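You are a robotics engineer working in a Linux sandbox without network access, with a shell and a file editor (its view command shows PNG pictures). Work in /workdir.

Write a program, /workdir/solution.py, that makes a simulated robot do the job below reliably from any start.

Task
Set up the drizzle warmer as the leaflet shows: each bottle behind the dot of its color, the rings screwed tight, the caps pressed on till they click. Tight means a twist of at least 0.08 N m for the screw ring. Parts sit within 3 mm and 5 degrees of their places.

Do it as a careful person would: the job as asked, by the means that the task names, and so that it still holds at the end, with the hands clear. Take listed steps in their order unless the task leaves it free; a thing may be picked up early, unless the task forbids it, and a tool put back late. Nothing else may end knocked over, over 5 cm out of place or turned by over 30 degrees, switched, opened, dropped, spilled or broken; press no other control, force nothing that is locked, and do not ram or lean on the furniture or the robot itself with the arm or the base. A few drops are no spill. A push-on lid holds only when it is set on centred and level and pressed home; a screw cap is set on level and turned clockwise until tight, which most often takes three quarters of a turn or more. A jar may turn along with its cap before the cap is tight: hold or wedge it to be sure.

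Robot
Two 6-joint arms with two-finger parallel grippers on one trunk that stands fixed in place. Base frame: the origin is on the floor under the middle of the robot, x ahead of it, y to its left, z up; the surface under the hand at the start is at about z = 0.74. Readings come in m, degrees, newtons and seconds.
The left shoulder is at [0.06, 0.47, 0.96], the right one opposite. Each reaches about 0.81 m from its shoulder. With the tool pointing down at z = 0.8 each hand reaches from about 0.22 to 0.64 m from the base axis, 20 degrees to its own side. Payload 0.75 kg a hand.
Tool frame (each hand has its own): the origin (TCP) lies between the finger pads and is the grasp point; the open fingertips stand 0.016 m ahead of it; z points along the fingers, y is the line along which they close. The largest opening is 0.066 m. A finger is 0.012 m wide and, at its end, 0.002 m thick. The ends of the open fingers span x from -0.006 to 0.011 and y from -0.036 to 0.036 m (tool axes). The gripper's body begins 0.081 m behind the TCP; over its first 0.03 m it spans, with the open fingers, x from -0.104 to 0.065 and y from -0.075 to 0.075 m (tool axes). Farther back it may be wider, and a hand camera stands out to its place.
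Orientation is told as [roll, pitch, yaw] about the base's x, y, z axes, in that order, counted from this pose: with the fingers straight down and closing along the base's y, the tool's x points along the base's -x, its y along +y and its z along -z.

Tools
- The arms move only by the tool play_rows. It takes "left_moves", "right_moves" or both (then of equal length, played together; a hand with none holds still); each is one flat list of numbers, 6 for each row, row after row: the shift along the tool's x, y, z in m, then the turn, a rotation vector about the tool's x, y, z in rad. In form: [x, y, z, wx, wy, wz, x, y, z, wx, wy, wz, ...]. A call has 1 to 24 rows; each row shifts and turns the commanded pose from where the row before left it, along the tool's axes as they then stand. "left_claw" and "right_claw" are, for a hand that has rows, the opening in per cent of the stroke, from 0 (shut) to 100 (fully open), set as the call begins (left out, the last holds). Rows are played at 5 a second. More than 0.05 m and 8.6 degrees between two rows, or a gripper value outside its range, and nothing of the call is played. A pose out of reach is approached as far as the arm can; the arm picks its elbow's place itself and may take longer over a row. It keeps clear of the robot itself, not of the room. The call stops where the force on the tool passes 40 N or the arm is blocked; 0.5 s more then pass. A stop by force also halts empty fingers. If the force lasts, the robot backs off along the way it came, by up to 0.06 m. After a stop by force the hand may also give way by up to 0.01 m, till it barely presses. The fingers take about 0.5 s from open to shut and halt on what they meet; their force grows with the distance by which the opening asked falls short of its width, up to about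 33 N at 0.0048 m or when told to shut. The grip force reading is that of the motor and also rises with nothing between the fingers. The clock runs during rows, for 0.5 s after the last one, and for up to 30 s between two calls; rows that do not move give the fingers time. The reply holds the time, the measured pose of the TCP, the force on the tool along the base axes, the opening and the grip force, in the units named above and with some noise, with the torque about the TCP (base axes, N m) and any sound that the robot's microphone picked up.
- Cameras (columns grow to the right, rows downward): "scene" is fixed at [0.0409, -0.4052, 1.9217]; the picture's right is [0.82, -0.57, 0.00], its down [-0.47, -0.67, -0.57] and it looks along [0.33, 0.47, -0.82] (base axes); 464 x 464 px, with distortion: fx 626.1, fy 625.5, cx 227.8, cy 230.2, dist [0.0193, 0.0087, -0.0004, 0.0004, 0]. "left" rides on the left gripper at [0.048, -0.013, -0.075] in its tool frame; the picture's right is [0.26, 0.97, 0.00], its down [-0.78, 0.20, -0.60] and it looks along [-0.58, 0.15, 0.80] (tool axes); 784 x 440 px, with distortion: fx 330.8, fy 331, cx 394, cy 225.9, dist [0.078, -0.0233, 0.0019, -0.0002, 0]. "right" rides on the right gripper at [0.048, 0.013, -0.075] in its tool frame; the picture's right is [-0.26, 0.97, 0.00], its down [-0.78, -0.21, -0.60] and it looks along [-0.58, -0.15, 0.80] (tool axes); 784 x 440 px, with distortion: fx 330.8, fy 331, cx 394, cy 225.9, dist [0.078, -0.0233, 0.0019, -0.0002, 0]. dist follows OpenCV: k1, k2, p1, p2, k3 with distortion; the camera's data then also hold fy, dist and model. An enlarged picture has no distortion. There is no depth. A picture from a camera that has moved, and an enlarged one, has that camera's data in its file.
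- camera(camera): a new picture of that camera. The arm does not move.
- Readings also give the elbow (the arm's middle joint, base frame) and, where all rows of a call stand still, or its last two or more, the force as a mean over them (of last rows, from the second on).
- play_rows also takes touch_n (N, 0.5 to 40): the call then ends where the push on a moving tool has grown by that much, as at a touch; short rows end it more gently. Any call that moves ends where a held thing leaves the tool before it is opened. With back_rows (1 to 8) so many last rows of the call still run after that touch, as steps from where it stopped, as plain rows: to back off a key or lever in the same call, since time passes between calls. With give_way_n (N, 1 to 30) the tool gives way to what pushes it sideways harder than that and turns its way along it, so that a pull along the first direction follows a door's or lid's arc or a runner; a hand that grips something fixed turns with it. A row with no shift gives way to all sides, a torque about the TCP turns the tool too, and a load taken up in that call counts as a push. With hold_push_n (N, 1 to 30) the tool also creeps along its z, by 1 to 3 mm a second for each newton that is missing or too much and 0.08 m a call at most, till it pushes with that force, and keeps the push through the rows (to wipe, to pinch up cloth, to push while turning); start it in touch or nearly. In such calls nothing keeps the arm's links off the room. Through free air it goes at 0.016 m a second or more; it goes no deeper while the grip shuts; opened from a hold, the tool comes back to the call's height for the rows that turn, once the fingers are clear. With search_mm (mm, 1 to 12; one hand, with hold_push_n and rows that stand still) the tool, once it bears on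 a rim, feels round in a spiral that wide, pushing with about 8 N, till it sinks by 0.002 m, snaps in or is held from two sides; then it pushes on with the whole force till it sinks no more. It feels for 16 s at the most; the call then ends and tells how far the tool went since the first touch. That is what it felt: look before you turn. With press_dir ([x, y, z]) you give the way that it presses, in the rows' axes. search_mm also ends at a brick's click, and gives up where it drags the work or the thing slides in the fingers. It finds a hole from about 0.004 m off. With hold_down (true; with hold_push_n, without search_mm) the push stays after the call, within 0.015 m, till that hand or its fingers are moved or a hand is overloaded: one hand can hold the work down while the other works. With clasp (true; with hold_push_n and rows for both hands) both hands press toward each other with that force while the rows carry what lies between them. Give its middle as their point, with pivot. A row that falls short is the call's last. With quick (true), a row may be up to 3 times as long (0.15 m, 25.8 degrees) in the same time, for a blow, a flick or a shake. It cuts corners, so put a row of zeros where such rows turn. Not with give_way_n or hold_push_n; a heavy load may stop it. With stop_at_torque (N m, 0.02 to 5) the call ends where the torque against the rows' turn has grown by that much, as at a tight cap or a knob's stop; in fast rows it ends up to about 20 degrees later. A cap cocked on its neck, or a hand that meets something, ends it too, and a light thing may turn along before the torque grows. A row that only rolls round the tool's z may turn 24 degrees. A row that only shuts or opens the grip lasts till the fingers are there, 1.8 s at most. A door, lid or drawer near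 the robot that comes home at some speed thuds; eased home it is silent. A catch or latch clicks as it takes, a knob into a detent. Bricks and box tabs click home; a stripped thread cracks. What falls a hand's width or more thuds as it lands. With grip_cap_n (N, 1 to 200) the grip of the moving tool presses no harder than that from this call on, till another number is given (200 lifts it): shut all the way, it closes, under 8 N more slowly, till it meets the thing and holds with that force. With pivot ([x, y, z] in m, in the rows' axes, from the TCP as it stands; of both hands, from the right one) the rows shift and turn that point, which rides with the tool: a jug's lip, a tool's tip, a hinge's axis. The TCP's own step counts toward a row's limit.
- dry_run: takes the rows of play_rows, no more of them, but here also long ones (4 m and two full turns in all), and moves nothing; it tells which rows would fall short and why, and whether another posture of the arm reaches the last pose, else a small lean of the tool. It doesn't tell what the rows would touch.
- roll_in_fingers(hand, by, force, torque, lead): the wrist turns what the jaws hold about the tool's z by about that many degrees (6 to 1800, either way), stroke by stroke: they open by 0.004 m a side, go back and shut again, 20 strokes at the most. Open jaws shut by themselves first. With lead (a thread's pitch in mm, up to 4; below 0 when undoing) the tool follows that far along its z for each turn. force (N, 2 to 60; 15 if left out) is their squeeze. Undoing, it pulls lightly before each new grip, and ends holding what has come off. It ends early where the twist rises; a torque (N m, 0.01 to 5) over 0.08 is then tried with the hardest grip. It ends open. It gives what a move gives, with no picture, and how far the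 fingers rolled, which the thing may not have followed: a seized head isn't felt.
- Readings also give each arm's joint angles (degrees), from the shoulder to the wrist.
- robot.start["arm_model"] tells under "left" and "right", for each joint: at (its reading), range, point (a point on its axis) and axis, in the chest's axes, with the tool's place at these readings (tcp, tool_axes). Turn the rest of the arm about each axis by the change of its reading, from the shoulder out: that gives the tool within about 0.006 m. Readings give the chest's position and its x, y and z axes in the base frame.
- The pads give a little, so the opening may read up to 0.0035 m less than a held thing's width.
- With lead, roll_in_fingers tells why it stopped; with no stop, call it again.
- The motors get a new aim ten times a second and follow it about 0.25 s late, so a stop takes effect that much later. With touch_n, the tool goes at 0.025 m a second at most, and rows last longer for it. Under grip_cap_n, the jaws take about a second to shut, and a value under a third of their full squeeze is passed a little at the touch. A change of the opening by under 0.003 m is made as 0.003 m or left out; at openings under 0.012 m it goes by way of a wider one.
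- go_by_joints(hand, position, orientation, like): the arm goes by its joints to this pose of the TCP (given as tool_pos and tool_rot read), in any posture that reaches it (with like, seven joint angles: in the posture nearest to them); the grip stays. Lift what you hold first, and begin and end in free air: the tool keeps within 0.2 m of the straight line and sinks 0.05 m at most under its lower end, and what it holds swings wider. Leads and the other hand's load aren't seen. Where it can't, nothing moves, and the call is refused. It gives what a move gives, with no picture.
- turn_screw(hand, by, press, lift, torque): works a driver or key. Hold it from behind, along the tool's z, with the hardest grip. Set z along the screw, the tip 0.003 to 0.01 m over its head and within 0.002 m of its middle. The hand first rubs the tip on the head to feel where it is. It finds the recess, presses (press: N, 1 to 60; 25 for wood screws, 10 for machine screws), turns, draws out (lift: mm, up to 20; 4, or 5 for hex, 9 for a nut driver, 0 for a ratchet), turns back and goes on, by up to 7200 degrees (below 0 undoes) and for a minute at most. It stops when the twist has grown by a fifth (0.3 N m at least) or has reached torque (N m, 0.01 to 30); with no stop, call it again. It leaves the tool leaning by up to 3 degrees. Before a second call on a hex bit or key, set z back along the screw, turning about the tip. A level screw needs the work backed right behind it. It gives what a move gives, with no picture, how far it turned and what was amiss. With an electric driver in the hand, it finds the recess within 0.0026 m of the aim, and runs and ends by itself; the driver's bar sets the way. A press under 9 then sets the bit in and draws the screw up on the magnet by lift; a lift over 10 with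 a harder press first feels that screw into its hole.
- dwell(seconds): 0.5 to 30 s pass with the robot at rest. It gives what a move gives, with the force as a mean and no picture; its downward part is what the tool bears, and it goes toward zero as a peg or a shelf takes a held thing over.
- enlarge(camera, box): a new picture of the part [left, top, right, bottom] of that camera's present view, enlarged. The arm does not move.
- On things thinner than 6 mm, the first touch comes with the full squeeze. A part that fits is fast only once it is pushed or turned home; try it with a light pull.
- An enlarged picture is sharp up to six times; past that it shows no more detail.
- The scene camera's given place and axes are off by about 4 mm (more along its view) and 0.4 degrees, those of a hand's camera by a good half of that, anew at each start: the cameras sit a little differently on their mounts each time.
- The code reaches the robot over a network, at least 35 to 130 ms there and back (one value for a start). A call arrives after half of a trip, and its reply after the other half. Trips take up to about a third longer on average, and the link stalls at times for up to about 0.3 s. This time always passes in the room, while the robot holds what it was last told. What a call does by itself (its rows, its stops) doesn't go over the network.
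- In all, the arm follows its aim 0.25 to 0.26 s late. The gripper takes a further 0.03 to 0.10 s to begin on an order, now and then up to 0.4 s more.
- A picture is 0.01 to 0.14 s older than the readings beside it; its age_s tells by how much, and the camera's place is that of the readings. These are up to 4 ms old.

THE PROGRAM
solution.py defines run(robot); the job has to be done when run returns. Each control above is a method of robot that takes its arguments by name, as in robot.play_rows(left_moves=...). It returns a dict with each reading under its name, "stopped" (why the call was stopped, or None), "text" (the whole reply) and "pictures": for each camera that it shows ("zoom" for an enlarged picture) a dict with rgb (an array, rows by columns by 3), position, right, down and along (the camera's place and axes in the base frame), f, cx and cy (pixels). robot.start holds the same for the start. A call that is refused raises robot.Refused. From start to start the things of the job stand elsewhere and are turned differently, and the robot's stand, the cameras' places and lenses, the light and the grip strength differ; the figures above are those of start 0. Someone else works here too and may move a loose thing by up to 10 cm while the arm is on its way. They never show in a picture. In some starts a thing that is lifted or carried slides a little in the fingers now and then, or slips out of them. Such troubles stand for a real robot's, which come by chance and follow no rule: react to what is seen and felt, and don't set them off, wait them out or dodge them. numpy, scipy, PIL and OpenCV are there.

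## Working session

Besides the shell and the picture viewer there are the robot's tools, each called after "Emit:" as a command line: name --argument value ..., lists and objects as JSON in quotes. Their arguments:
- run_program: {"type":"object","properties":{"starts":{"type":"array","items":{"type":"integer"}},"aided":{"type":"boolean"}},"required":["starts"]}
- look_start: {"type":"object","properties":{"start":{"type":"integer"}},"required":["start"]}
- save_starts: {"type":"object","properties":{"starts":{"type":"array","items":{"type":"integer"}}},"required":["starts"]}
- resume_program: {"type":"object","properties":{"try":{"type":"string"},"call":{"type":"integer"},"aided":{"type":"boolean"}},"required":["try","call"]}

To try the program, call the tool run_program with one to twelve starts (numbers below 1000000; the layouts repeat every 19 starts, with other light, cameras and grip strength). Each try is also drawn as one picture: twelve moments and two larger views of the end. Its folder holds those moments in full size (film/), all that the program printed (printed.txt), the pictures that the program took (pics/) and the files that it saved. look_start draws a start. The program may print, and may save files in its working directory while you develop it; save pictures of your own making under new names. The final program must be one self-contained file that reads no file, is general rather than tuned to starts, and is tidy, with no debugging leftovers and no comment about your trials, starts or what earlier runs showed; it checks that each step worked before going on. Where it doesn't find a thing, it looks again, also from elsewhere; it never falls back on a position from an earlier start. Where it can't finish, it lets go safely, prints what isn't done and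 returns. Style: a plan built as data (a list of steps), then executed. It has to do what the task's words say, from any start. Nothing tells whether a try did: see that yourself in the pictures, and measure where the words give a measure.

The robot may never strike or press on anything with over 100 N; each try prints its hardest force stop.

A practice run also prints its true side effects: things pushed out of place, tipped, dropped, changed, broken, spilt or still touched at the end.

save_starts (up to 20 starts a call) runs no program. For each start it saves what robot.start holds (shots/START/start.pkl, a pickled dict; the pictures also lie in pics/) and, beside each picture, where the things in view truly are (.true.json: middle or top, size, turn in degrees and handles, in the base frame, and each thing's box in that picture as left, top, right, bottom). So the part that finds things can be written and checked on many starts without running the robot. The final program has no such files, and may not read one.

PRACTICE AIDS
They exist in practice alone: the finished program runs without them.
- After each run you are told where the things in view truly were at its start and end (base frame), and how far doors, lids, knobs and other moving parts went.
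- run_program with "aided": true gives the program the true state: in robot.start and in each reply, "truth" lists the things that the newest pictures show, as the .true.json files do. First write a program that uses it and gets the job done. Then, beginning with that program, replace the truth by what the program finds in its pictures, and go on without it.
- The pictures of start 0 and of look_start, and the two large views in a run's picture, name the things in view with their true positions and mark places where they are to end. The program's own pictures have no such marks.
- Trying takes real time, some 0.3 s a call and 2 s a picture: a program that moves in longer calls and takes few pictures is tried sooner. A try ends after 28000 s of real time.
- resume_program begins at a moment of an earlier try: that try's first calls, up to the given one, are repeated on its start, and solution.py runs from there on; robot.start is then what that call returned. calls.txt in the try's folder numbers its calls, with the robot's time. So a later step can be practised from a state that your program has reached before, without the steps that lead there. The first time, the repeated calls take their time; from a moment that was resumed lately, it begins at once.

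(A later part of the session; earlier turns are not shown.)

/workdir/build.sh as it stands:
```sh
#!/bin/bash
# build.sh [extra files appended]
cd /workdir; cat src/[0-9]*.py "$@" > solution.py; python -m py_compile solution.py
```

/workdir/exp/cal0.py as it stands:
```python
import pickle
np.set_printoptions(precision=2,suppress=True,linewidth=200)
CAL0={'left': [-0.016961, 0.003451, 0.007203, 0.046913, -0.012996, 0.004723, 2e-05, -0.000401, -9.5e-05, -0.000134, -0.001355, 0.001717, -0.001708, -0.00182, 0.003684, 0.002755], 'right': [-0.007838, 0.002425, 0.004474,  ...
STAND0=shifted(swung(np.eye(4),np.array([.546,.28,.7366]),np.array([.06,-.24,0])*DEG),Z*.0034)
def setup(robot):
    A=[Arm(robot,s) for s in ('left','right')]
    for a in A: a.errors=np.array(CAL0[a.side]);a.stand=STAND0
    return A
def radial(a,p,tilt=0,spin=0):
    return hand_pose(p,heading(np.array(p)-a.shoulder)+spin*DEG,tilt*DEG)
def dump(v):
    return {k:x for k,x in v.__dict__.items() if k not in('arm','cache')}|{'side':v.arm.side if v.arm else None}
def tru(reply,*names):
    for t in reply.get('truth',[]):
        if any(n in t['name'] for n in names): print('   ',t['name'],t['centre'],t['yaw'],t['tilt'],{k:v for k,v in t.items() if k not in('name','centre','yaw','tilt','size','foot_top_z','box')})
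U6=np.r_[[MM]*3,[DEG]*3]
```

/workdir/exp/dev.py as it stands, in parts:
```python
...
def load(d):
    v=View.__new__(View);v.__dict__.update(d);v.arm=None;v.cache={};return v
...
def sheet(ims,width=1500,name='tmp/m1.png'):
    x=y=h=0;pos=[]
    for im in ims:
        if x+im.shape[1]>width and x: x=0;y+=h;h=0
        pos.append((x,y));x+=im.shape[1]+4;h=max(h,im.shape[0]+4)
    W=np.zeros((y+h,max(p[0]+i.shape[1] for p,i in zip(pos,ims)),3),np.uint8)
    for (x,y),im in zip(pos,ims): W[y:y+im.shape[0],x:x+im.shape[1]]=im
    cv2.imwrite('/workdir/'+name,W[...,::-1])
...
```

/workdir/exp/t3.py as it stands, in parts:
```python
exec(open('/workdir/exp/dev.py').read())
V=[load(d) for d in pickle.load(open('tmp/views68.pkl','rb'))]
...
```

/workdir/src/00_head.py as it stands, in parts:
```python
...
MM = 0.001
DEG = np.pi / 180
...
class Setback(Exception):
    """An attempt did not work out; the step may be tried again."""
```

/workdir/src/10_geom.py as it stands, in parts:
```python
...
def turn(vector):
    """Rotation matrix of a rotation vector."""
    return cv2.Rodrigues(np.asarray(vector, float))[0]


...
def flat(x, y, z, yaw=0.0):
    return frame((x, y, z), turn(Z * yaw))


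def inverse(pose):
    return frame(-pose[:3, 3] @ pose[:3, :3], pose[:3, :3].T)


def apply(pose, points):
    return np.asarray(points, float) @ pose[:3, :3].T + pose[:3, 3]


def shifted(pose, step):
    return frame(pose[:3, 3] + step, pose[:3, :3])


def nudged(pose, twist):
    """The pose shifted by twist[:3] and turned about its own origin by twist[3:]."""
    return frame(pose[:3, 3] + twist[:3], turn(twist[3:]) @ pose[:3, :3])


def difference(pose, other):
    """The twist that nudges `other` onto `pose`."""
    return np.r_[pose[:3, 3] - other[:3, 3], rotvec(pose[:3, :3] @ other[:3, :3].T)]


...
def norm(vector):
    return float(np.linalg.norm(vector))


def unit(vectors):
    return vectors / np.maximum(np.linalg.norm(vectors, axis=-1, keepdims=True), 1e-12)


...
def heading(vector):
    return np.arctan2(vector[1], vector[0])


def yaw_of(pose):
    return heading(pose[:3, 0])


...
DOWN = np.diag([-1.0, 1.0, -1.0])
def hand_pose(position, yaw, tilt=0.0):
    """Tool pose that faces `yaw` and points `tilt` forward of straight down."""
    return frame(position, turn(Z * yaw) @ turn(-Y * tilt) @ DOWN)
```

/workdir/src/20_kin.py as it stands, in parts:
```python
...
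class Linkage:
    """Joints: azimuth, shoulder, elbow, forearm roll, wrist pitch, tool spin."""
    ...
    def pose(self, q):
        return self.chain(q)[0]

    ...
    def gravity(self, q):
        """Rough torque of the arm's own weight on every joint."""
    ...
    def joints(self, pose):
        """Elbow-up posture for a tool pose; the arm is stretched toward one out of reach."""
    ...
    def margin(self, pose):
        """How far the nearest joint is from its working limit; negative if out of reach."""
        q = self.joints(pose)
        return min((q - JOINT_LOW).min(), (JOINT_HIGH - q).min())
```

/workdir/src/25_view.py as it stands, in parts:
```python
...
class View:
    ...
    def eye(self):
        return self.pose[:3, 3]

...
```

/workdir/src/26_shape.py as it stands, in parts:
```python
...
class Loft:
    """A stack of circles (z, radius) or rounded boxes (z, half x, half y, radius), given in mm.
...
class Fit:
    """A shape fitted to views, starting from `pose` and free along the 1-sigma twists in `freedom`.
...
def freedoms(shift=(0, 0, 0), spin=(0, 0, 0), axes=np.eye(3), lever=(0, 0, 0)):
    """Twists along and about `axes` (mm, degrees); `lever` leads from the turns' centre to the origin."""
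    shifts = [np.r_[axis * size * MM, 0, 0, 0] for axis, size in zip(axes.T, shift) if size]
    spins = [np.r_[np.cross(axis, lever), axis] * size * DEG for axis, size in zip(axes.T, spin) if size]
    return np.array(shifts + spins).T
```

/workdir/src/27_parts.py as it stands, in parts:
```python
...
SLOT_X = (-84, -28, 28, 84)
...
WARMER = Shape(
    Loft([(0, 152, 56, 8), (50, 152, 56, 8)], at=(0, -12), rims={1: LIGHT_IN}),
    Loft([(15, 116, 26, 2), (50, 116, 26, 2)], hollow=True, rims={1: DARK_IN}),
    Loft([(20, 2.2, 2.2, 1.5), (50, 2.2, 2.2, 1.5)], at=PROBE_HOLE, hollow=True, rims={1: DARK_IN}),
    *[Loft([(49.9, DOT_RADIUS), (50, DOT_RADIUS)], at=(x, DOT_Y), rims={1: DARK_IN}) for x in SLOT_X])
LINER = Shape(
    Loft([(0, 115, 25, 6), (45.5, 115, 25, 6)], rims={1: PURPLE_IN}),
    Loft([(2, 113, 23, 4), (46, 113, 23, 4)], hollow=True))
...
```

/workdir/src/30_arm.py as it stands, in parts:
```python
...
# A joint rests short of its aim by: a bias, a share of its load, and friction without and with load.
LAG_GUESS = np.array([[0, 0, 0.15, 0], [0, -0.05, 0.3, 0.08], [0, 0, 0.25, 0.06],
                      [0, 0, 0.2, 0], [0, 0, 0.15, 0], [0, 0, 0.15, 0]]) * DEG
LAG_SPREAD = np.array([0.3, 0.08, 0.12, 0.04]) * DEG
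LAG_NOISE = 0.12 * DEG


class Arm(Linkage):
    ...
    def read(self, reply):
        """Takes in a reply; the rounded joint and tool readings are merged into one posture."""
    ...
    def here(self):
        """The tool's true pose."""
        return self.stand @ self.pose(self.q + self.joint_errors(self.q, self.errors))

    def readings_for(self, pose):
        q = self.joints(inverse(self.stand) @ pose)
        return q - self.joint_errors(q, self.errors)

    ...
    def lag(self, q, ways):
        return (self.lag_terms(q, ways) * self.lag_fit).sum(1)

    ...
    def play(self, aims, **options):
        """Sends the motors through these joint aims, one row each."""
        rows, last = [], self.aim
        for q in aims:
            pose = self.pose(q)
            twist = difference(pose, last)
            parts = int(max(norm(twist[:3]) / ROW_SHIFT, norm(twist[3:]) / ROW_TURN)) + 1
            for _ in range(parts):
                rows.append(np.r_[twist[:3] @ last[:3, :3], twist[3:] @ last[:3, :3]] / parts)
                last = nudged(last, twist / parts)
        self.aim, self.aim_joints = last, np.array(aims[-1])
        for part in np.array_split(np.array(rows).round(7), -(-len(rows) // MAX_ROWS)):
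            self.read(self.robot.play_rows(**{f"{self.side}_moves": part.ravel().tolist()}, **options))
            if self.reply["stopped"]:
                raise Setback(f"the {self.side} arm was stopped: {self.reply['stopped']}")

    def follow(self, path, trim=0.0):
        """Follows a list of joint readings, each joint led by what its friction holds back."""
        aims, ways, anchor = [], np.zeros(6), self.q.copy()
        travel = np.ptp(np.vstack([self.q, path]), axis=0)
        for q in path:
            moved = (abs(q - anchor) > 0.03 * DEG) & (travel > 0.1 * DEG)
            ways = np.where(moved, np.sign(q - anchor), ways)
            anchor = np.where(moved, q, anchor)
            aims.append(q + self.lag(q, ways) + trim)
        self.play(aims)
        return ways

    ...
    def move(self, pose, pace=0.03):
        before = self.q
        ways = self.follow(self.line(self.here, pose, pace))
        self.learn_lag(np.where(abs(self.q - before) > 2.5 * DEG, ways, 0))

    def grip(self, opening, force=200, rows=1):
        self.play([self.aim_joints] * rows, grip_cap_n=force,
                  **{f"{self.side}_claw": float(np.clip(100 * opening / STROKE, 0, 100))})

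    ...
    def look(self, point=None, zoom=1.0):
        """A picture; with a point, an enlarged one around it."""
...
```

Emit:
run_program --starts '[0]' --aided true

```text
start 0: the program crashed; ended at 81 s after 42 calls; force stops 1, the hardest at 43 N; side effects: none; picture: runs/009_start0/film.png
truly, at the start (base frame, m): drizzle warmer middle [0.533, 0.28, 0.765], turned -90.0 degrees; warmer liner middle [0.406, 0.298, 0.763], turned 91.0 degrees; warmer cover middle [0.308, 0.291, 0.746], turned -91.0 degrees; pink candy bottle middle [0.397, 0.503, 0.795], turned -53.0 degrees; piping nozzle middle [0.581, -0.103, 0.756], turned -163.0 degrees; white candy bottle middle [0.336, 0.449, 0.795], turned 175.0 degrees; piping nozzle middle [0.366, -0.089, 0.756], turned -1.0 degrees; chocolate bottle middle [0.438, 0.562, 0.795], turned -93.0 degrees; piping nozzle middle [0.634, 0.34, 0.756], turned 118.0 degrees; blue candy bottle middle [0.306, 0.578, 0.795], turned -100.0 degrees; piping nozzle middle [0.311, 0.139, 0.756], turned 145.0 degrees; candy thermometer middle [0.43, 0.65, 0.749], turned 52.0 degrees; screw ring middle [0.393, 0.077, 0.747], turned -114.0 degrees; tip cap middle [0.414, -0.004, 0.749], turned -55.0 degrees; screw ring middle [0.389, 0.142, 0.747], turned -68.0 degrees; tip cap middle [0.295, -0.022, 0.749], turned -92.0 degrees
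truly, at the end (base frame, m): drizzle warmer middle [0.533, 0.28, 0.765], turned -90.0 degrees; warmer liner middle [0.406, 0.298, 0.763], turned 91.0 degrees; warmer cover middle [0.308, 0.291, 0.746], turned -91.0 degrees; pink candy bottle middle [0.397, 0.503, 0.795], turned -53.0 degrees; piping nozzle middle [0.581, -0.103, 0.756], turned -163.0 degrees; white candy bottle middle [0.336, 0.449, 0.795], turned 175.0 degrees; chocolate bottle middle [0.438, 0.562, 0.795], turned -93.0 degrees; piping nozzle middle [0.634, 0.34, 0.756], turned 118.0 degrees; blue candy bottle middle [0.306, 0.578, 0.795], turned -100.0 degrees; piping nozzle middle [0.311, 0.139, 0.756], turned 145.0 degrees; candy thermometer middle [0.43, 0.65, 0.749], turned 52.0 degrees; screw ring middle [0.393, 0.077, 0.747], turned -114.0 degrees; tip cap middle [0.414, -0.004, 0.749], turned -55.0 degrees; screw ring middle [0.389, 0.142, 0.747], turned -68.0 degrees; tip cap middle [0.295, -0.022, 0.749], turned -92.0 degrees; screw ring middle [0.602, 0.088, 0.747], turned -69.0 degrees
orce: [1.3, 0.7, 4.9]
left_wrist_torque: [-0.06, 0.2, 0.04]
left_width: 0.0659
left_grasp_force: 0.0
left_joint angles: [10.4, 2.3, 0.0, 103.5, 2.5, 79.1, 0.1]
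left_elbow: [0.1299, 0.4572, 1.257]
right_tool_pos: [0.2874, -0.0244, 1.043]
right_tool_rot: [-0.7, 0.3, 0.4]
right_wrist_force: [1.0, 1.4, 1.1 lag [ 0.32 -0.05 -0.03 -0.08  0.01  0.32] 30.9
bias [-0.03 -0.82 -0.38  0.01 -0.03  0.05] fric [0.2  0.69 0.34 0.02 0.24 0.26]
bias [-0.07 -0.42  0.08  0.03 -0.11  0.08] fric [ 0.13  0.91 -0.04  0.08  0.18 -0.02]
SYNC clock: 55.1
left_tool_pos: [0.2443, 0.3005, 0.9973]
left_tool_rot: [-2.5, 1.1, -39.9]
left_wrist_force: [4.2, -3.7, 1.5]
left_wrist_torque: [0.02, 0.1, -0.03]
left_width: 0.0
left_grasp_force: 26.0
left_joint angles: [40.6, -18.4, 0.0, 121.3, 2.6, 78.3, 0.0]
left_elbow: [0.0308, 0.495, 1.263]
right_tool_pos: [0.2863, -0.0228, 1.0295]
right_tool_rot: [-2.4, 1.4, 0.5]
right_wrist_force: [0.0, 0.5, 4 lag [ 0.01 -0.13 -0.29  0.    0.18  0.01] 55.1
bias [-0.02 -1.29 -0.23  0.03 -0.04  0.07] fric [ 0.21  1.05 -0.23  0.09  0.41  0.09]
above [-1.52 -1.63 -4.26 -0.69  0.44 -0.06]
-3 [-1.53 -1.85  0.86 -0.69  0.43 -0.07] [0.3, 0.8, 4.8] [-0.05 -0.35  0.12  0.05 -0.58 -0.15]
0 [-1.42 -1.76 -0.14 -0.71  0.41 -0.05] [-0.6, 0.1, 9.2] [-0.05 -0.1   0.16  0.09 -0.87 -0.17]
2 [-1.32 -1.76 -0.15 -0.67  0.38 -0.06] [-4.5, -7.2, 16.2] [-0.04  0.19  0.13  0.1  -1.09 -0.17]
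4 [-1.32 -1.76 -0.15 -0.67  0.38 -0.06] [-2.4, -4.4, 18.5] [-0.04  0.46  0.12  0.1  -1.35 -0.17]
6 [-1.22 -1.75 -0.14 -0.65  0.36 -0.06] [-3.7, -6.1, 25.3] [-0.03  0.74  0.09  0.1  -1.58 -0.17]
9 [-1.21 -1.67 -0.24 -0.66  0.34 -0.03] [-6.9, -10.0, 31.2] [-0.05  1.14  0.08  0.15 -1.96 -0.19]
Traceback (most recent call last):
  File "solution.py", line 901, in run
    R.play([R.readings_for(shifted(P,-Z*d*MM))]*3);print(d-6,difference(R.here,P)/U6+[0,0,6,0,0,0],R.reply['right_wrist_force'],(R.aim_joints-R.q)/DEG)
    ~~~~~~^^^^^^^^^^^^^^^^^^^^^^^^^^^^^^^^^^^^^^^^
  File "solution.py", line 686, in play
    raise Setback(f"the {self.side} arm was stopped: {self.reply['stopped']}")
<run_path>.Setback: the right arm was stopped: stopped in row 3 (right hand): the force on the tool passed its limit at 43 N (the readings are from after the stop); the commanded pose is now the measured one
```

```bash
cd /workdir && grep -v '^left_\|^right_' runs/009_start0/printed.txt | cut -c1-900 | head -40; grep -o 'lag \[.*' runs/009_start0/printed.txt; cat runs/009_start0/calls.txt | head -30
```

```text
every row is in reach
{'stopped': None, 'text': 'left hand would fall short: row 1 (row 1: the arm is stretched; short by 0.853 m and 0.0 degrees; no clear posture reaches the last pose from here)', 'left hand would fall short': 'row 1 (row 1: the arm is stretched; short by 0.853 m and 0.0 degrees; no clear posture reaches the last pose from here)', 'truth': [{'name': 'drizzle warmer', 'centre': [0.533, 0.28, 0.765], 'size': [0.304, 0.115, 0.05], 'yaw': -90.0, 'tilt': 0, 'foot_top_z': [0.74, 0.79]}, {'name': 'warmer liner', 'centre': [0.406, 0.298, 0.763], 'size': [0.23, 0.05, 0.046], 'yaw': 91.0, 'tilt': 0, 'foot_top_z': [0.74, 0.786]}, {'name': 'warmer cover', 'centre': [0.308, 0.291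, 0.746], 'size': [0.238, 0.058, 0.013], 'yaw': -91.0, 'tilt': 0, 'foot_top_z': [0.74, 0.753]}, {'name': 'pink candy bottle', 'centre': [0.397, 0.503, 0.795], 'size': [0.036, 0.036, 0.11], 'yaw': -53.0, 'tilt': 0, 'foot_top_z': 
bias [ 0.05 -0.35  0.11 -0.19 -0.12 -0.02] fric [0.14 0.81 0.35 0.14 0.37 0.2 ]
SYNC clock: 10.4
bias [ 0.06 -0.9  -0.41  0.03 -0.04  0.11] fric [0.17 0.74 0.43 0.11 0.11 0.17]
SYNC clock: 20.9
bias [-0.03 -0.76 -0.37  0.02 -0.06  0.06] fric [0.18 0.57 0.39 0.09 0.12 0.15]
SYNC clock: 30.9
bias [-0.03 -0.82 -0.38  0.01 -0.03  0.05] fric [0.2  0.69 0.34 0.02 0.24 0.26]
bias [-0.07 -0.42  0.08  0.03 -0.11  0.08] fric [ 0.13  0.91 -0.04  0.08  0.18 -0.02]
SYNC clock: 55.1
bias [-0.02 -1.29 -0.23  0.03 -0.04  0.07] fric [ 0.21  1.05 -0.23  0.09  0.41  0.09]
above [-1.52 -1.63 -4.26 -0.69  0.44 -0.06]
-3 [-1.53 -1.85  0.86 -0.69  0.43 -0.07] [0.3, 0.8, 4.8] [-0.05 -0.35  0.12  0.05 -0.58 -0.15]
0 [-1.42 -1.76 -0.14 -0.71  0.41 -0.05] [-0.6, 0.1, 9.2] [-0.05 -0.1   0.16  0.09 -0.87 -0.17]
2 [-1.32 -1.76 -0.15 -0.67  0.38 -0.06] [-4.5, -7.2, 16.2] [-0.04  0.19  0.13  0.1  -1.09 -0.17]
4 [-1.32 -1.76 -0.15 -0.67  0.38 -0.06] [-2.4, -4.4, 18.5] [-0.04  0.46  0.12  0.1  -1.35 -0.17]
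6 [-1.22 -1.75 -0.14 -0.65  0.36 -0.06] [-3.7, -6.1, 25.3] [-0.03  0.74  0.09  0.1  -1.58 -0.17]
9 [-1.21 -1.67 -0.24 -0.66  0.34 -0.03] [-6.9, -10.0, 31.2] [-0.05  1.14  0.08  0.15 -1.96 -0.19]
Traceback (most recent call last):
  File "solution.py", line 901, in run
    R.play([R.readings_for(shifted(P,-Z*d*MM))]*3);print(d-6,difference(R.here,P)/U6+[0,0,6,0,0,0],R.reply['right_wrist_force'],(R.aim_joints-R.q)/DEG)
    ~~~~~~^^^^^^^^^^^^^^^^^^^^^^^^^^^^^^^^^^^^^^^^
  File "solution.py", line 686, in play
    raise Setback(f"the {self.side} arm was stopped: {self.reply['stopped']}")
<run_path>.Setback: the right arm was stopped: stopped in row 3 (right hand): the force on the tool passed its limit at 43 N (the readings are from after the stop); the commanded pose is now the measured one
lag [ 0.04 -0.16 -0.06  0.07  0.07  0.06] 10.4
lag [-0.01 -1.31  0.09 -0.09 -0.13  0.13] 20.9
lag [ 0.32 -0.05 -0.03 -0.08  0.01  0.32] 30.9
lag [ 0.01 -0.13 -0.29  0.    0.18  0.01] 55.1
1 0.1 s dry_run
2 0.1 s dry_run
3 2.5 s play_rows
4 4.8 s play_rows
5 7.2 s play_rows
6 9.6 s play_rows
7 10.4 s go_by_joints
8 12.7 s play_rows
9 15.1 s play_rows
10 17.4 s play_rows
11 19.8 s play_rows
12 20.9 s go_by_joints
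13 23.0 s play_rows
14 25.4 s play_rows
15 27.7 s play_rows
16 30.1 s play_rows
17 30.9 s go_by_joints
18 33.2 s play_rows
19 35.6 s play_rows
20 38.0 s play_rows
21 40.3 s play_rows
22 42.9 s play_rows
23 44.4 s play_rows
24 46.8 s play_rows
25 49.3 s play_rows
26 51.7 s play_rows
27 54.1 s play_rows
28 55.1 s go_by_joints
29 57.4 s play_rows
30 59.8 s play_rows
```

```bash
cd /workdir
python - <<'E'
p='/workdir/src/30_arm.py';s=open(p).read()
s=s.replace('''LAG_GUESS = np.array([[0, 0, 0.15, 0], [0, -0.05, 0.3, 0.08], [0, 0, 0.25, 0.06],
                      [0, 0, 0.2, 0], [0, 0, 0.15, 0], [0, 0, 0.15, 0]]) * DEG
LAG_SPREAD = np.array([0.3, 0.08, 0.12, 0.04]) * DEG''','''LAG_GUESS = np.array([[0, 0, 0.17, 0], [0, -0.11, 0.1, 0.08], [0, -0.09, 0.15, 0.06],
                      [0, 0, 0.1, 0], [0, 0, 0.15, 0], [0, 0, 0.15, 0]]) * DEG
LAG_SPREAD = np.array([0.1, 0.04, 0.1, 0.03]) * DEG''')
s=s.replace('''            if self.reply["stopped"]:
                raise Setback(f"the {self.side} arm was stopped: {self.reply['stopped']}")
''','''            if self.reply["stopped"]:
                self.aim, self.aim_joints = self.pose(self.q), self.q.copy()
                return False
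        return True

    def jump(self, q):
        """Goes to a posture by the joints; afterwards the motors' aim is known exactly."""
        self.aim, self.aim_joints = self.pose(q), q.copy()
        angles = Rotation.from_matrix(self.aim[:3, :3] @ DOWN).as_euler("xyz", degrees=True)
        self.read(self.robot.go_by_joints(hand=self.side, position=self.aim[:3, 3].tolist(), orientation=angles.tolist(),
                                          like=np.insert(q * self.signs / DEG, 2, 0).tolist()))
''')
s=s.replace("def follow(self, path, trim=0.0):","def follow(self, path, trim=0.0, **options):").replace("        self.play(aims)\n","        self.play(aims, **options)\n")
open(p,'w').write(s)
E
cat >> exp/cal0.py <<'E'
def txt(r): return ' | '.join(l for l in r['text'].split('\n') if not l.startswith(('left_','right_','chest')))
E
cat > exp/x_mot.py <<'E'
def run(robot):
    L,R=setup(robot)
    for a in(L,R): a.jump(a.q+a.lag(a.q,np.zeros(6)));print(a.gravity(a.q))
    R.move(radial(R,[.3,-.3,1.0]))
    L.move(radial(L,[.45,.35,.95]));L.grip(0,rows=3)
    def raw(rows,**k):
        r=robot.play_rows(left_moves=[float(x) for x in rows],**k);L.read(r);print(txt(r),L.here[:3,3]/MM,r['left_wrist_force']);return r
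    P=hand_pose([.55,.33,.79],0);L.move(shifted(P,Z*.06));L.move(P);print(difference(L.here,P)/U6)
    raw([0,0,.004,0,0,0]*12,touch_n=3);print('tip z',apply(L.here,[.004,0,.0164]))
    raw([0]*18);raw([0,0,-.004,0,0,0]*3+[0]*6)
    L.jump(L.readings_for(P)+L.lag(L.q,np.zeros(6)));print(difference(L.here,P)/U6)
    raw([0,0,.004,0,0,0]*12,touch_n=8);print('tip z',apply(L.here,[.004,0,.0164]))
    raw([0,0,-.004,0,0,0]*3+[0]*6)
    raw([0]*60,hold_push_n=10);raw([0]*18);raw([0,0,-.004,0,0,0]*3+[0]*6)
    L.jump(L.readings_for(P)+L.lag(L.q,np.zeros(6)));print(difference(L.here,P)/U6)
    for k in range(1,9):
        L.move(shifted(P,-X*(.012+.005*k)));print(L.here[:3,3]/MM,L.reply['left_wrist_force'],txt(L.reply));tru(L.reply,'warmer')
        if L.reply['stopped']: break
    L.move(shifted(L.here,X*.008));L.move(shifted(L.here,Z*.2));v=L.look();
E
./build.sh exp/cal0.py exp/x_mot.py
```

```text
(no output)
```

Emit:
run_program --starts '[0]' --aided true

```text
start 0: the program ran to its end; ended at 41 s after 28 calls; force stops 0; side effects: none; picture: runs/010_start0/film.png
truly, at the start (base frame, m): drizzle warmer middle [0.533, 0.28, 0.765], turned -90.0 degrees; warmer liner middle [0.406, 0.298, 0.763], turned 91.0 degrees; warmer cover middle [0.308, 0.291, 0.746], turned -91.0 degrees; pink candy bottle middle [0.397, 0.503, 0.795], turned -53.0 degrees; piping nozzle middle [0.581, -0.103, 0.756], turned -163.0 degrees; white candy bottle middle [0.336, 0.449, 0.795], turned 175.0 degrees; piping nozzle middle [0.366, -0.089, 0.756], turned -1.0 degrees; chocolate bottle middle [0.438, 0.562, 0.795], turned -93.0 degrees; piping nozzle middle [0.634, 0.34, 0.756], turned 118.0 degrees; blue candy bottle middle [0.306, 0.578, 0.795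], turned -100.0 degrees; piping nozzle middle [0.311, 0.139, 0.756], turned 145.0 degrees; candy thermometer middle [0.43, 0.65, 0.749], turned 52.0 degrees; screw ring middle [0.393, 0.077, 0.747], turned -114.0 degrees; tip cap middle [0.414, -0.004, 0.749], turned -55.0 degrees; screw ring middle [0.389, 0.142, 0.747], turned -68.0 degrees; tip cap middle [0.295, -0.022, 0.749], turned -92.0 degrees
truly, at the end (base frame, m): drizzle warmer middle [0.518, 0.283, 0.765], turned -84.0 degrees; warmer liner middle [0.406, 0.298, 0.763], turned 91.0 degrees; warmer cover middle [0.308, 0.291, 0.746], turned -91.0 degrees; pink candy bottle middle [0.397, 0.503, 0.795], turned -53.0 degrees; piping nozzle middle [0.581, -0.103, 0.756], turned -163.0 degrees; white candy bottle middle [0.336, 0.449, 0.795], turned 175.0 degrees; piping nozzle middle [0.366, -0.089, 0.756], turned -1.0 degrees; chocolate bottle middle [0.438, 0.562, 0.795], turned -93.0 degrees; piping nozzle middle [0.634, 0.34, 0.756], turned 118.0 degrees; blue candy bottle middle [0.306, 0.578, 0.795], turned -100.0 degrees; piping nozzle middle [0.311, 0.139, 0.756], turned 145.0 degrees; candy thermometer middle [0.43, 0.65, 0.749], turned 52.0 degrees; screw ring middle [0.393, 0.077, 0.747], turned -114.0 degrees; tip cap middle [0.414, -0.004, 0.749], turned -55.0 degrees; screw ring middle [0.389, 0.142, 0.747], turned -68.0 degrees; tip cap middle [0.295, -0.022, 0.749], turned -92.0 degrees
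: [190.0, -160.0] [557.2  327.98 772.45] [-12.2, 2.7, 13.6]
clock: 25.3 | left joints allow a turn about the tool's z of: [190.0, -160.0] [557.2  327.98 772.45] [-10.1, 2.1, 12.0]
clock: 26.7 | left joints allow a turn about the tool's z of: [190.0, -160.0] [556.   328.34 772.64] [1.6, 0.3, -1.4]
[-1.57  0.4  -7.84  0.12  0.7  -0.37]
[534.48 329.29 791.41] [17.5, -4.1, -4.7] clock: 28.6 | left joints allow a turn about the tool's z of: [190.0, -150.0]
    drizzle warmer [0.534, 0.28, 0.765] -90.0 0 {}
    warmer liner [0.406, 0.298, 0.763] 91.0 0 {}
    warmer cover [0.308, 0.291, 0.746] -91.0 0 {}
[531.66 328.95 791.83] [17.6, -4.2, -7.8] clock: 29.8 | left joints allow a turn about the tool's z of: [190.0, -150.0]
    drizzle warmer [0.533, 0.28, 0.765] -90.0 0 {}
    warmer liner [0.406, 0.298, 0.763] 91.0 0 {}
    warmer cover [0.308, 0.291, 0.746] -91.0 0 {}
[527.93 330.06 793.46] [21.2, -6.5, -5.9] clock: 31.0 | left joints allow a turn about the tool's z of: [190.0, -150.0]
    drizzle warmer [0.531, 0.281, 0.765] -89.0 0 {}
    warmer liner [0.406, 0.298, 0.763] 91.0 0 {}
    warmer cover [0.308, 0.291, 0.746] -91.0 0 {}
[524.74 331.12 794.69] [19.5, -5.0, -5.6] clock: 32.1 | left joints allow a turn about the tool's z of: [190.0, -150.0]
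    drizzle warmer [0.529, 0.281, 0.765] -88.0 0 {}
    warmer liner [0.406, 0.298, 0.763] 91.0 0 {}
    warmer cover [0.308, 0.291, 0.746] -91.0 0 {}
[521.33 331.59 796.19] [21.1, -4.9, -5.0] clock: 33.3 | left joints allow a turn about the tool's z of: [190.0, -150.0]
    drizzle warmer [0.526, 0.282, 0.765] -87.0 0 {}
    warmer liner [0.406, 0.298, 0.763] 91.0 0 {}
    warmer cover [0.308, 0.291, 0.746] -91.0 0 {}
[516.61 332.64 797.21] [19.6, -5.1, -3.4] clock: 34.5 | left joints allow a turn about the tool's z of: [190.0, -150.0]
    drizzle warmer [0.523, 0.282, 0.765] -86.0 0 {}
    warmer liner [0.406, 0.298, 0.763] 91.0 0 {}
    warmer cover [0.308, 0.291, 0.746] -91.0 0 {}
[512.97 333.01 798.03] [19.5, -3.7, -3.5] clock: 35.6 | left joints allow a turn about the tool's z of: [190.0, -150.0]
    drizzle warmer [0.52, 0.283, 0.765] -85.0 0 {}
    warmer liner [0.406, 0.298, 0.763] 91.0 0 {}
    warmer cover [0.308, 0.291, 0.746] -91.0 0 {}
[510.36 333.5  797.95] [21.9, -3.1, 1.8] clock: 36.8 | left joints allow a turn about the tool's z of: [190.0, -150.0]
    drizzle warmer [0.518, 0.283, 0.765] -84.0 0 {}
    warmer liner [0.406, 0.298, 0.763] 91.0 0 {}
    warmer cover [0.308, 0.291, 0.746] -91.0 0 {}
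```

```bash
cd /workdir && head -20 runs/010_start0/printed.txt | cut -c1-600; cat runs/010_start0/calls.txt | head -22
```

```text
[ 0.    8.07  4.94  0.   -0.02 -0.  ]
[ 0.   10.42  4.88  0.   -0.01  0.  ]
[ 0.46 -0.33 -0.34 -0.06  0.23 -0.4 ]
clock: 14.4 | left joints allow a turn about the tool's z of: [190.0, -160.0] | stopped in row 7 (left hand): the force on the tool changed by as much as was asked; the commanded pose now lies on the row's line, as far along as the tool got [549.96 329.58 772.48] [-5.2, 1.3, 0.2]
tip z [0.55 0.33 0.76]
clock: 15.6 | left joints allow a turn about the tool's z of: [190.0, -160.0] [549.86 329.78 772.48] [-5.0, 1.3, 0.5]
clock: 16.9 | left joints allow a turn about the tool's z of: [190.0, -160.0] [546.68 330.82 772.66] [3.8, -1.0, -7.3]
[-1.88  0.51 -7.64  0.09  0.78 -0.15]
clock: 20.2 | left joints allow a turn about the tool's z of: [190.0, -160.0] | stopped in row 10 (left hand): the force on the tool changed by as much as was asked; the commanded pose now lies on the row's line, as far along as the tool got [555.39 328.16 772.43] [-5.9, 0.6, -0.3]
tip z [0.55 0.33 0.76]
clock: 21.6 | left joints allow a turn about the tool's z of: [190.0, -160.0] [551.37 329.72 772.61] [7.5, -2.6, -8.3]
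clock: 24.1 | left joints allow a turn about the tool's z of: [190.0, -160.0] [557.2  327.98 772.45] [-12.2, 2.7, 13.6]
clock: 25.3 | left joints allow a turn about the tool's z of: [190.0, -160.0] [557.2  327.98 772.45] [-10.1, 2.1, 12.0]
clock: 26.7 | left joints allow a turn about the tool's z of: [190.0, -160.0] [556.   328.34 772.64] [1.6, 0.3, -1.4]
[-1.57  0.4  -7.84  0.12  0.7  -0.37]
[534.48 329.29 791.41] [17.5, -4.1, -4.7] clock: 28.6 | left joints allow a turn about the tool's z of: [190.0, -150.0]
    drizzle warmer [0.534, 0.28, 0.765] -90.0 0 {}
    warmer liner [0.406, 0.298, 0.763] 91.0 0 {}
    warmer cover [0.308, 0.291, 0.746] -91.0 0 {}
[531.66 328.95 791.83] [17.6, -4.2, -7.8] clock: 29.8 | left joints allow a turn about the tool's z of: [190.0, -150.0]
1 0.8 s go_by_joints
2 1.6 s go_by_joints
3 5.1 s play_rows
4 6.9 s play_rows
5 8.5 s play_rows
6 10.8 s play_rows
7 12.5 s play_rows
8 14.4 s play_rows
9 15.6 s play_rows
10 16.9 s play_rows
11 17.7 s go_by_joints
12 20.2 s play_rows
13 21.6 s play_rows
14 24.1 s play_rows
15 25.3 s play_rows
16 26.7 s play_rows
17 27.5 s go_by_joints
18 28.6 s play_rows
19 29.8 s play_rows
20 31.0 s play_rows
21 32.1 s play_rows
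22 33.3 s play_rows
```

```bash
cd /workdir
cat > exp/lay.py <<'E'
exec(open('/workdir/exp/dev.py').read())
import json
ims=[];K=Linkage([.06,.47,.96])
def need(p):
    for t in range(0,80):
        if K.margin(hand_pose(p,heading(p-K.shoulder),t*DEG))>4*DEG: return t
for n in range(19):
    T={}
    for c in('scene','left','right'):
        for t in json.load(open(f'shots/{n}/pics/000_{c}.true.json'))['things']: T[t['name'],tuple(t['centre'])]=t
    im=np.full((400,250,3),230,np.uint8);px=lambda p:(int((p[0]-.2)*440),int((.69-p[1])*440))
    cv2.circle(im,px([.06,.47]),int(.58*440),(150,150,255),1);cv2.circle(im,px([.06,-.47]),int(.58*440),(150,220,150),1)
    for t in T.values():
        c=np.array(t['centre']);s=np.array(t['size']);P=flat(*c,t['yaw']*DEG)
        col={'screw ring':(130,0,200),'tip cap':(255,0,0),'piping nozzle':(90,90,90),'warmer cover':(130,0,200),'candy thermometer':(0,150,0)}.get(t['name'],(0,0,0))
        if t['name']=='candy thermometer': s=s[[2,1,0]]
        cv2.polylines(im,[np.array([px(apply(P,s/2*[a,b,0])) for a,b in((1,1),(1,-1),(-1,-1),(-1,1))])],True,col,2 if t['tilt']>20 else 1)
        if t['name']=='drizzle warmer':
            W=P@flat(0,.0135,0);sl=[apply(W,[x*MM,0,0])*[1,1,0]+Z*.865 for x in(*SLOT_X,134)]
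            print(n,c[:2],t['yaw'],[round(norm((p-K.shoulder)[:2]),3) for p in sl],[need(p) for p in sl])
    cv2.putText(im,str(n),(215,20),0,.6,(0,0,255),2);ims.append(im)
sheet(ims,1800)
E
python exp/lay.py
```

```text
0 [ 0.53  0.28] -90.0 [0.498, 0.513, 0.533, 0.558, 0.585] [0, 0, 0, 0, 0]
1 [ 0.51  0.15] -88.0 [0.518, 0.547, 0.581, 0.617, 0.652] [0, 0, 0, 9, 19]
2 [ 0.61  0.17] -103.0 [0.623, 0.632, 0.647, 0.666, 0.686] [11, 13, 18, 23, 29]
3 [ 0.50  0.16] -87.0 [0.506, 0.535, 0.569, 0.606, 0.641] [0, 0, 0, 6, 16]
4 [ 0.51  0.25] -78.0 [0.469, 0.498, 0.532, 0.569, 0.604] [0, 0, 0, 0, 6]
5 [ 0.49  0.26] -92.0 [0.461, 0.478, 0.5, 0.527, 0.555] [0, 0, 0, 0, 0]
6 [ 0.52  0.23] -93.0 [0.505, 0.523, 0.546, 0.574, 0.602] [0, 0, 0, 0, 5]
7 [ 0.54  0.23] -93.0 [0.523, 0.54, 0.562, 0.588, 0.615] [0, 0, 0, 1, 9]
8 [ 0.51  0.32] -95.0 [0.474, 0.481, 0.493, 0.512, 0.533] [0, 0, 0, 0, 0]
9 [ 0.48  0.18] -90.0 [0.484, 0.51, 0.541, 0.576, 0.609] [0, 0, 0, 0, 7]
10 [ 0.51  0.20] -97.0 [0.504, 0.521, 0.543, 0.57, 0.597] [0, 0, 0, 0, 4]
11 [ 0.56  0.25] -83.0 [0.523, 0.546, 0.573, 0.605, 0.636] [0, 0, 0, 6, 14]
12 [ 0.51  0.18] -85.0 [0.498, 0.528, 0.562, 0.6, 0.635] [0, 0, 0, 4, 14]
13 [ 0.57  0.20] -92.0 [0.558, 0.577, 0.601, 0.629, 0.657] [0, 0, 5, 12, 21]
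14 [ 0.47  0.18] -92.0 [0.474, 0.499, 0.529, 0.563, 0.596] [0, 0, 0, 0, 3]
15 [ 0.62  0.20] -80.0 [0.589, 0.617, 0.65, 0.685, 0.719] [1, 9, 18, 29, 40]
16 [ 0.48  0.28] -90.0 [0.449, 0.466, 0.488, 0.515, 0.544] [0, 0, 0, 0, 0]
17 [ 0.48  0.21] -90.0 [0.47, 0.494, 0.522, 0.555, 0.587] [0, 0, 0, 0, 1]
18 [ 0.53  0.22] -94.0 [0.513, 0.53, 0.553, 0.58, 0.607] [0, 0, 0, 0, 6]
```

View /workdir/tmp/m1.png

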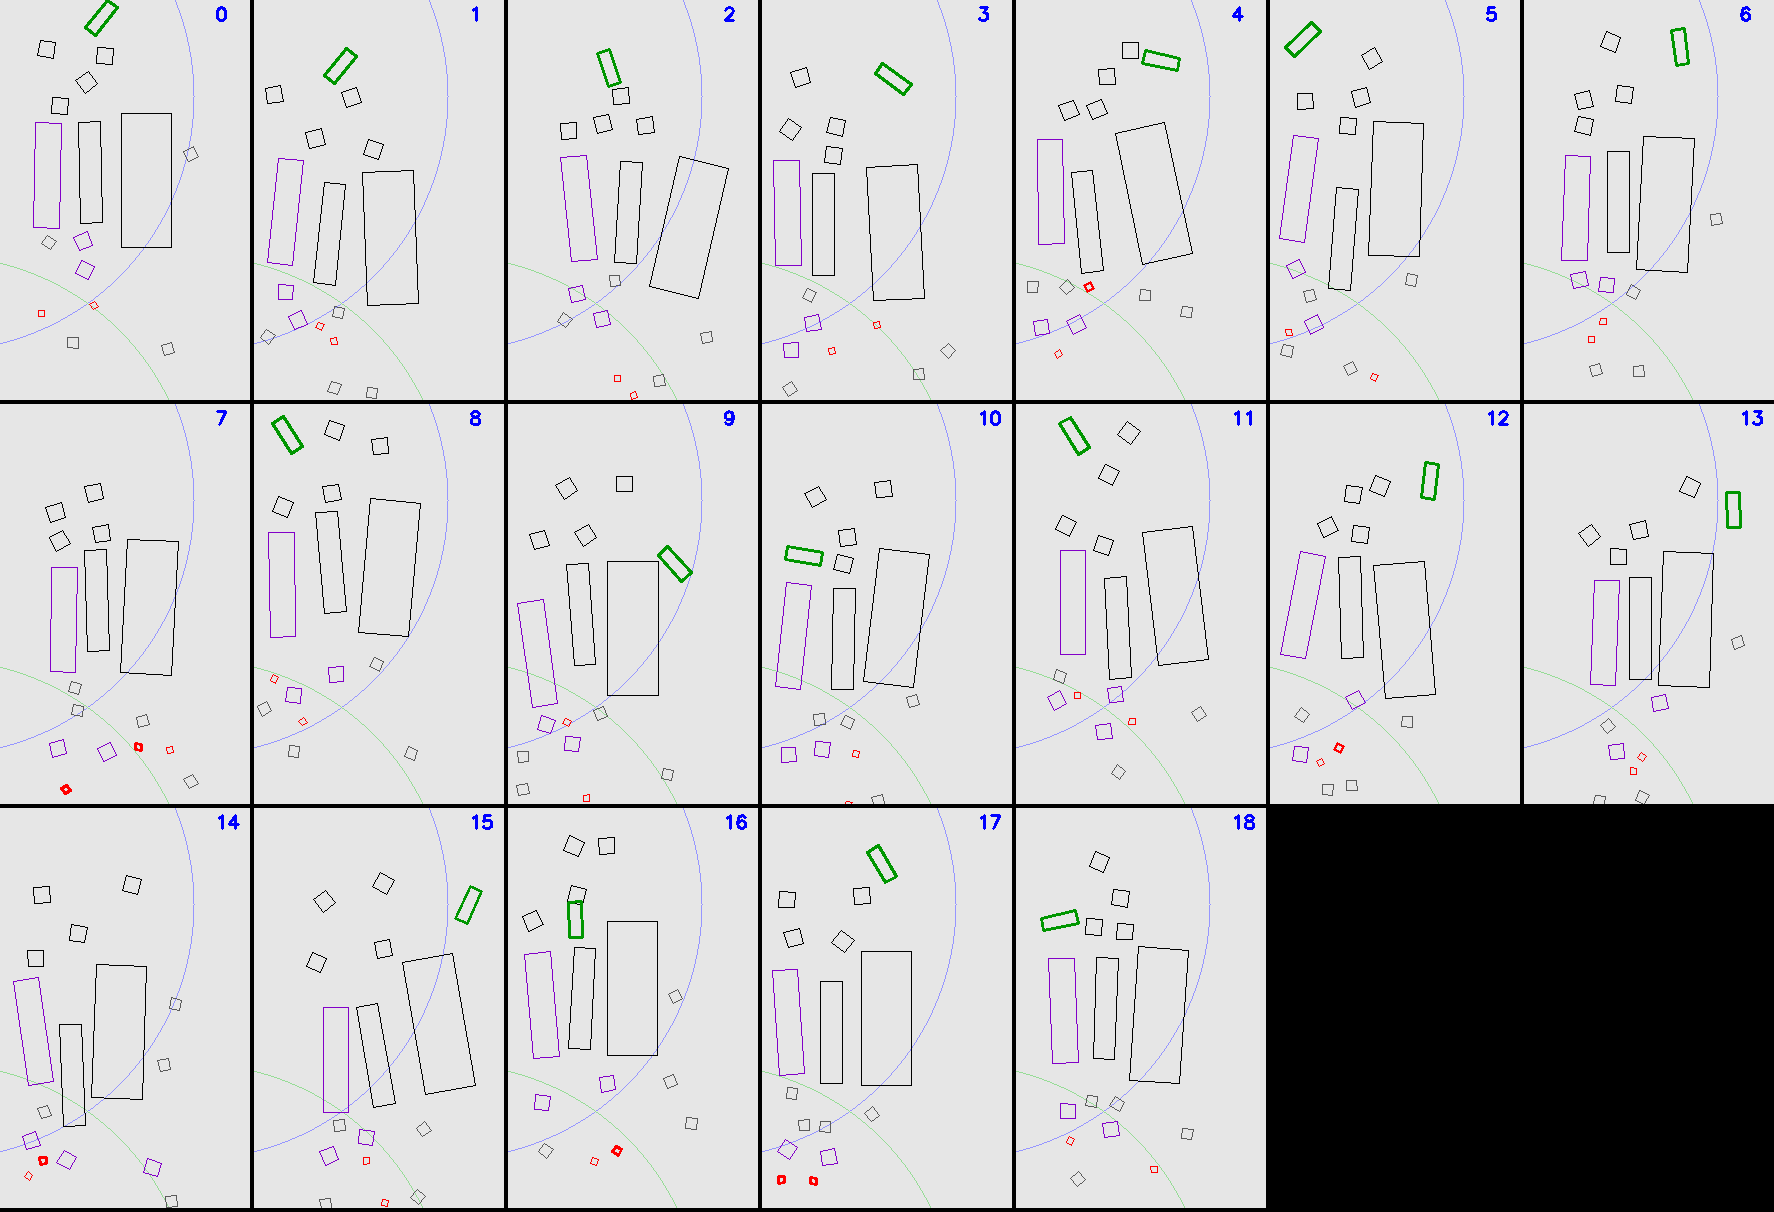

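```bash
cd /workdir
python - <<'E'
p='/workdir/src/30_arm.py';s=open(p).read()
s=s.replace('''    def grip(self''','''    def settle(self, pose, back, tolerance, points=((0, 0, 0),), tries=5):
        """Runs up to a pose from `back` until the tool's points lie within `tolerance` across that way."""
        goal = self.readings_for(pose)
        run = goal - self.readings_for(shifted(pose, back))
        self.ways = np.where(run < 0, -1.0, 1.0)
        start = goal - self.ways * np.maximum(abs(run), RUN_UP)
        self.trim = np.zeros(6)
        for attempt in range(tries):
            self.follow([self.q + (start - self.q) * s for s in (0.4, 0.8, 1, 1)]
                        + [start + (goal - start) * s for s in (0.3, 0.6, 0.82, 0.94, 1)], self.trim)
            misses = apply(self.here, points) - apply(pose, points)
            worst = np.linalg.norm(np.cross(misses, unit(back)), axis=1).max()
            print("   settle", (self.q - goal) / DEG, misses.mean(0) / MM, round(worst / MM, 2))
            if worst < tolerance * (1 + 0.15 * attempt) and abs(misses @ unit(back)).max() < 1.2 * MM:
                break
            self.trim += (goal - self.q) * max(0.9 / (1 + attempt / 2), 0.4)
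        return worst

    def advance(self, pose, rows):
        """Moves the motors' aim on as far as the tool has to go to a pose, without a change of direction."""
        here, lead = self.here, self.aim_joints - self.q
        return self.play([self.readings_for(nudged(here, difference(pose, here) * (k + 1) / rows)) + lead
                          for k in range(rows)])

    def grip(self''')
s=s.replace("LAG_NOISE = 0.12 * DEG\n","LAG_NOISE = 0.12 * DEG\nRUN_UP = np.array([1.0, 1.2, 1.2, 1.2, 1.2, 1.5]) * DEG\n")
open(p,'w').write(s)
p='/workdir/src/27_parts.py';s=open(p).read()
s=s.replace("Loft([(15, 116, 26, 2), (50, 116, 26, 2)]","Loft([(16, 115.75, 25.75, 2), (50, 115.75, 25.75, 2)]")
open(p,'w').write(s)
E
cat >> exp/cal0.py <<'E'
LOG={}
def begin(robot):
    if 'arm_model' not in robot.start:
        now=robot.start;st=pickle.load(open('/workdir/shots/0/start.pkl','rb'))
        class Rb: pass
        r=Rb();r.start=st;A=setup(r)
        for a in A: a.robot=robot;a.read(now)
    else: A=setup(robot)
    for a in A: a.jump(a.q+a.lag(a.q,np.zeros(6)))
    return A
def aimcam(a,target,dist,elev,yaw,off=20):
    T=hand_pose([0,0,0],yaw*DEG,(90-elev-36+off)*DEG);c=apply(T,a.mount[:3,3])
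    d=turn(Z*yaw*DEG)@np.array([np.cos(elev*DEG),0,-np.sin(elev*DEG)])
    return shifted(T,np.array(target)-d*dist-c)
def travel(a,T,up=.9):
    if norm((a.here-T)[:2,3])>.03:
        up=max(up,T[2,3])
        if a.here[2,3]<up-.01: a.move(shifted(a.here,Z*(up-a.here[2,3])))
        if T[2,3]<up-.01: a.move(shifted(T,Z*(up-T[2,3])))
    a.move(T)
def snap(name,a,target=None,zoom=1):
    v=a.look(None if target is None else np.array(target),zoom);LOG[name]=dump(v);pickle.dump(LOG,open('log.pkl','wb'));return v
def shot(name,a,target,dist,elev,yaw,zoom,up=.9,off=20):
    T=aimcam(a,target,dist,elev,yaw,off)
    if a.margin(T)<-3*DEG: print('skip',name,a.joints(T)/DEG);return
    travel(a,T,up);return snap(name,a,target,zoom)
def fit(name,*a,**k):
    f=Fit(*a,**k);LOG['fit_'+name]=f.pose;print('FIT',name,f.pose[:3,3]/MM,round(yaw_of(f.pose)/DEG,2),f.pose[:2,2]/DEG,'sup',round(f.support,2),np.sqrt(np.diag(f.covariance))/U6);return f
def rel(A,B): return difference(inverse(B)@A,np.eye(4))/U6
E
cat > exp/x_lin.py <<'E'
def run(robot):
    L,R=begin(robot)
    R.move(radial(R,[.3,-.3,1.0]))
    vs=[shot('w1',L,[.53,.38,.79],.2,70,0,1.5),shot('w2',L,[.53,.18,.79],.2,70,-10,1.5),shot('w3',L,[.53,.18,.79],.24,50,-85,2)]
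    W=fit('W',WARMER,flat(.546,.28,.74,-90*DEG),vs,freedoms((3,3,.5),(.1,.1,2))).pose
    vs=[shot('l1',L,[.406,.39,.786],.17,70,0,2),shot('l2',L,[.406,.21,.786],.17,70,-10,2),shot('l3',L,[.406,.21,.786],.2,50,-85,2)]
    P=fit('liner',LINER,flat(.406,.298,.74,-89*DEG),vs,freedoms((3,3,.5),(.1,.1,2))).pose
    G=P@hand_pose([.0043,0,.046-.010+.0164],0)
    L.grip(.058);travel(L,shifted(G,Z*.03),.86);L.settle(shifted(G,Z*.012),Z*.012,.6*MM);L.advance(G,4);print('grasp',rel(L.here,G))
    L.grip(0,rows=4);print('closed',rel(L.here,G),L.opening,L.reply['left_grasp_force']);tru(L.reply,'liner')
    H=inverse(L.here)@P;snap('lh0',L)
    L.move(shifted(L.here,Z*.075));tru(L.reply,'liner');print(L.opening)
    T=W@flat(0,0,.05)
    L.move(shifted(T@inverse(H),Z*.02))
    vs=[snap('lh1',L),snap('lh2',L,apply(L.here@H,[.11,0,.046]),2.5)]
    f=fit('held',LINER,L.here@H,vs,freedoms((1,1,1),(.5,.5,.5),lever=(L.here@H-L.here)[:3,3]));print('in hand change',rel(f.pose,L.here@H));H=inverse(L.here)@f.pose
    fit('W2',WARMER,W,vs,freedoms((1,1,.5),(.1,.1,.5)),others=[(LINER,f.pose)])
    pts=apply(H,[[.115,0,0],[-.115,0,0]])
    L.settle(shifted(T@inverse(H),Z*.002),Z*.012,.4*MM,pts);print('hover',rel(L.here@H,T));tru(L.reply,'liner')
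    for d in(-3,-10,-20,-33):
        g=shifted(L.here,Z*(T[2,3]+d*MM-(L.here@H)[2,3]));L.advance(g,4);print(d,rel(L.here@H,T),L.reply['left_wrist_force'],txt(L.reply));tru(L.reply,'liner','drizzle')
        if (L.here@H)[2,3]>T[2,3]+(d+2.5)*MM: break
    snap('lh3',L)
    L.grip(.058,rows=3);L.move(shifted(L.here,Z*.06));tru(L.reply,'liner');snap('lh4',L)
E
./build.sh exp/cal0.py exp/x_lin.py
```

```text
(no output)
```

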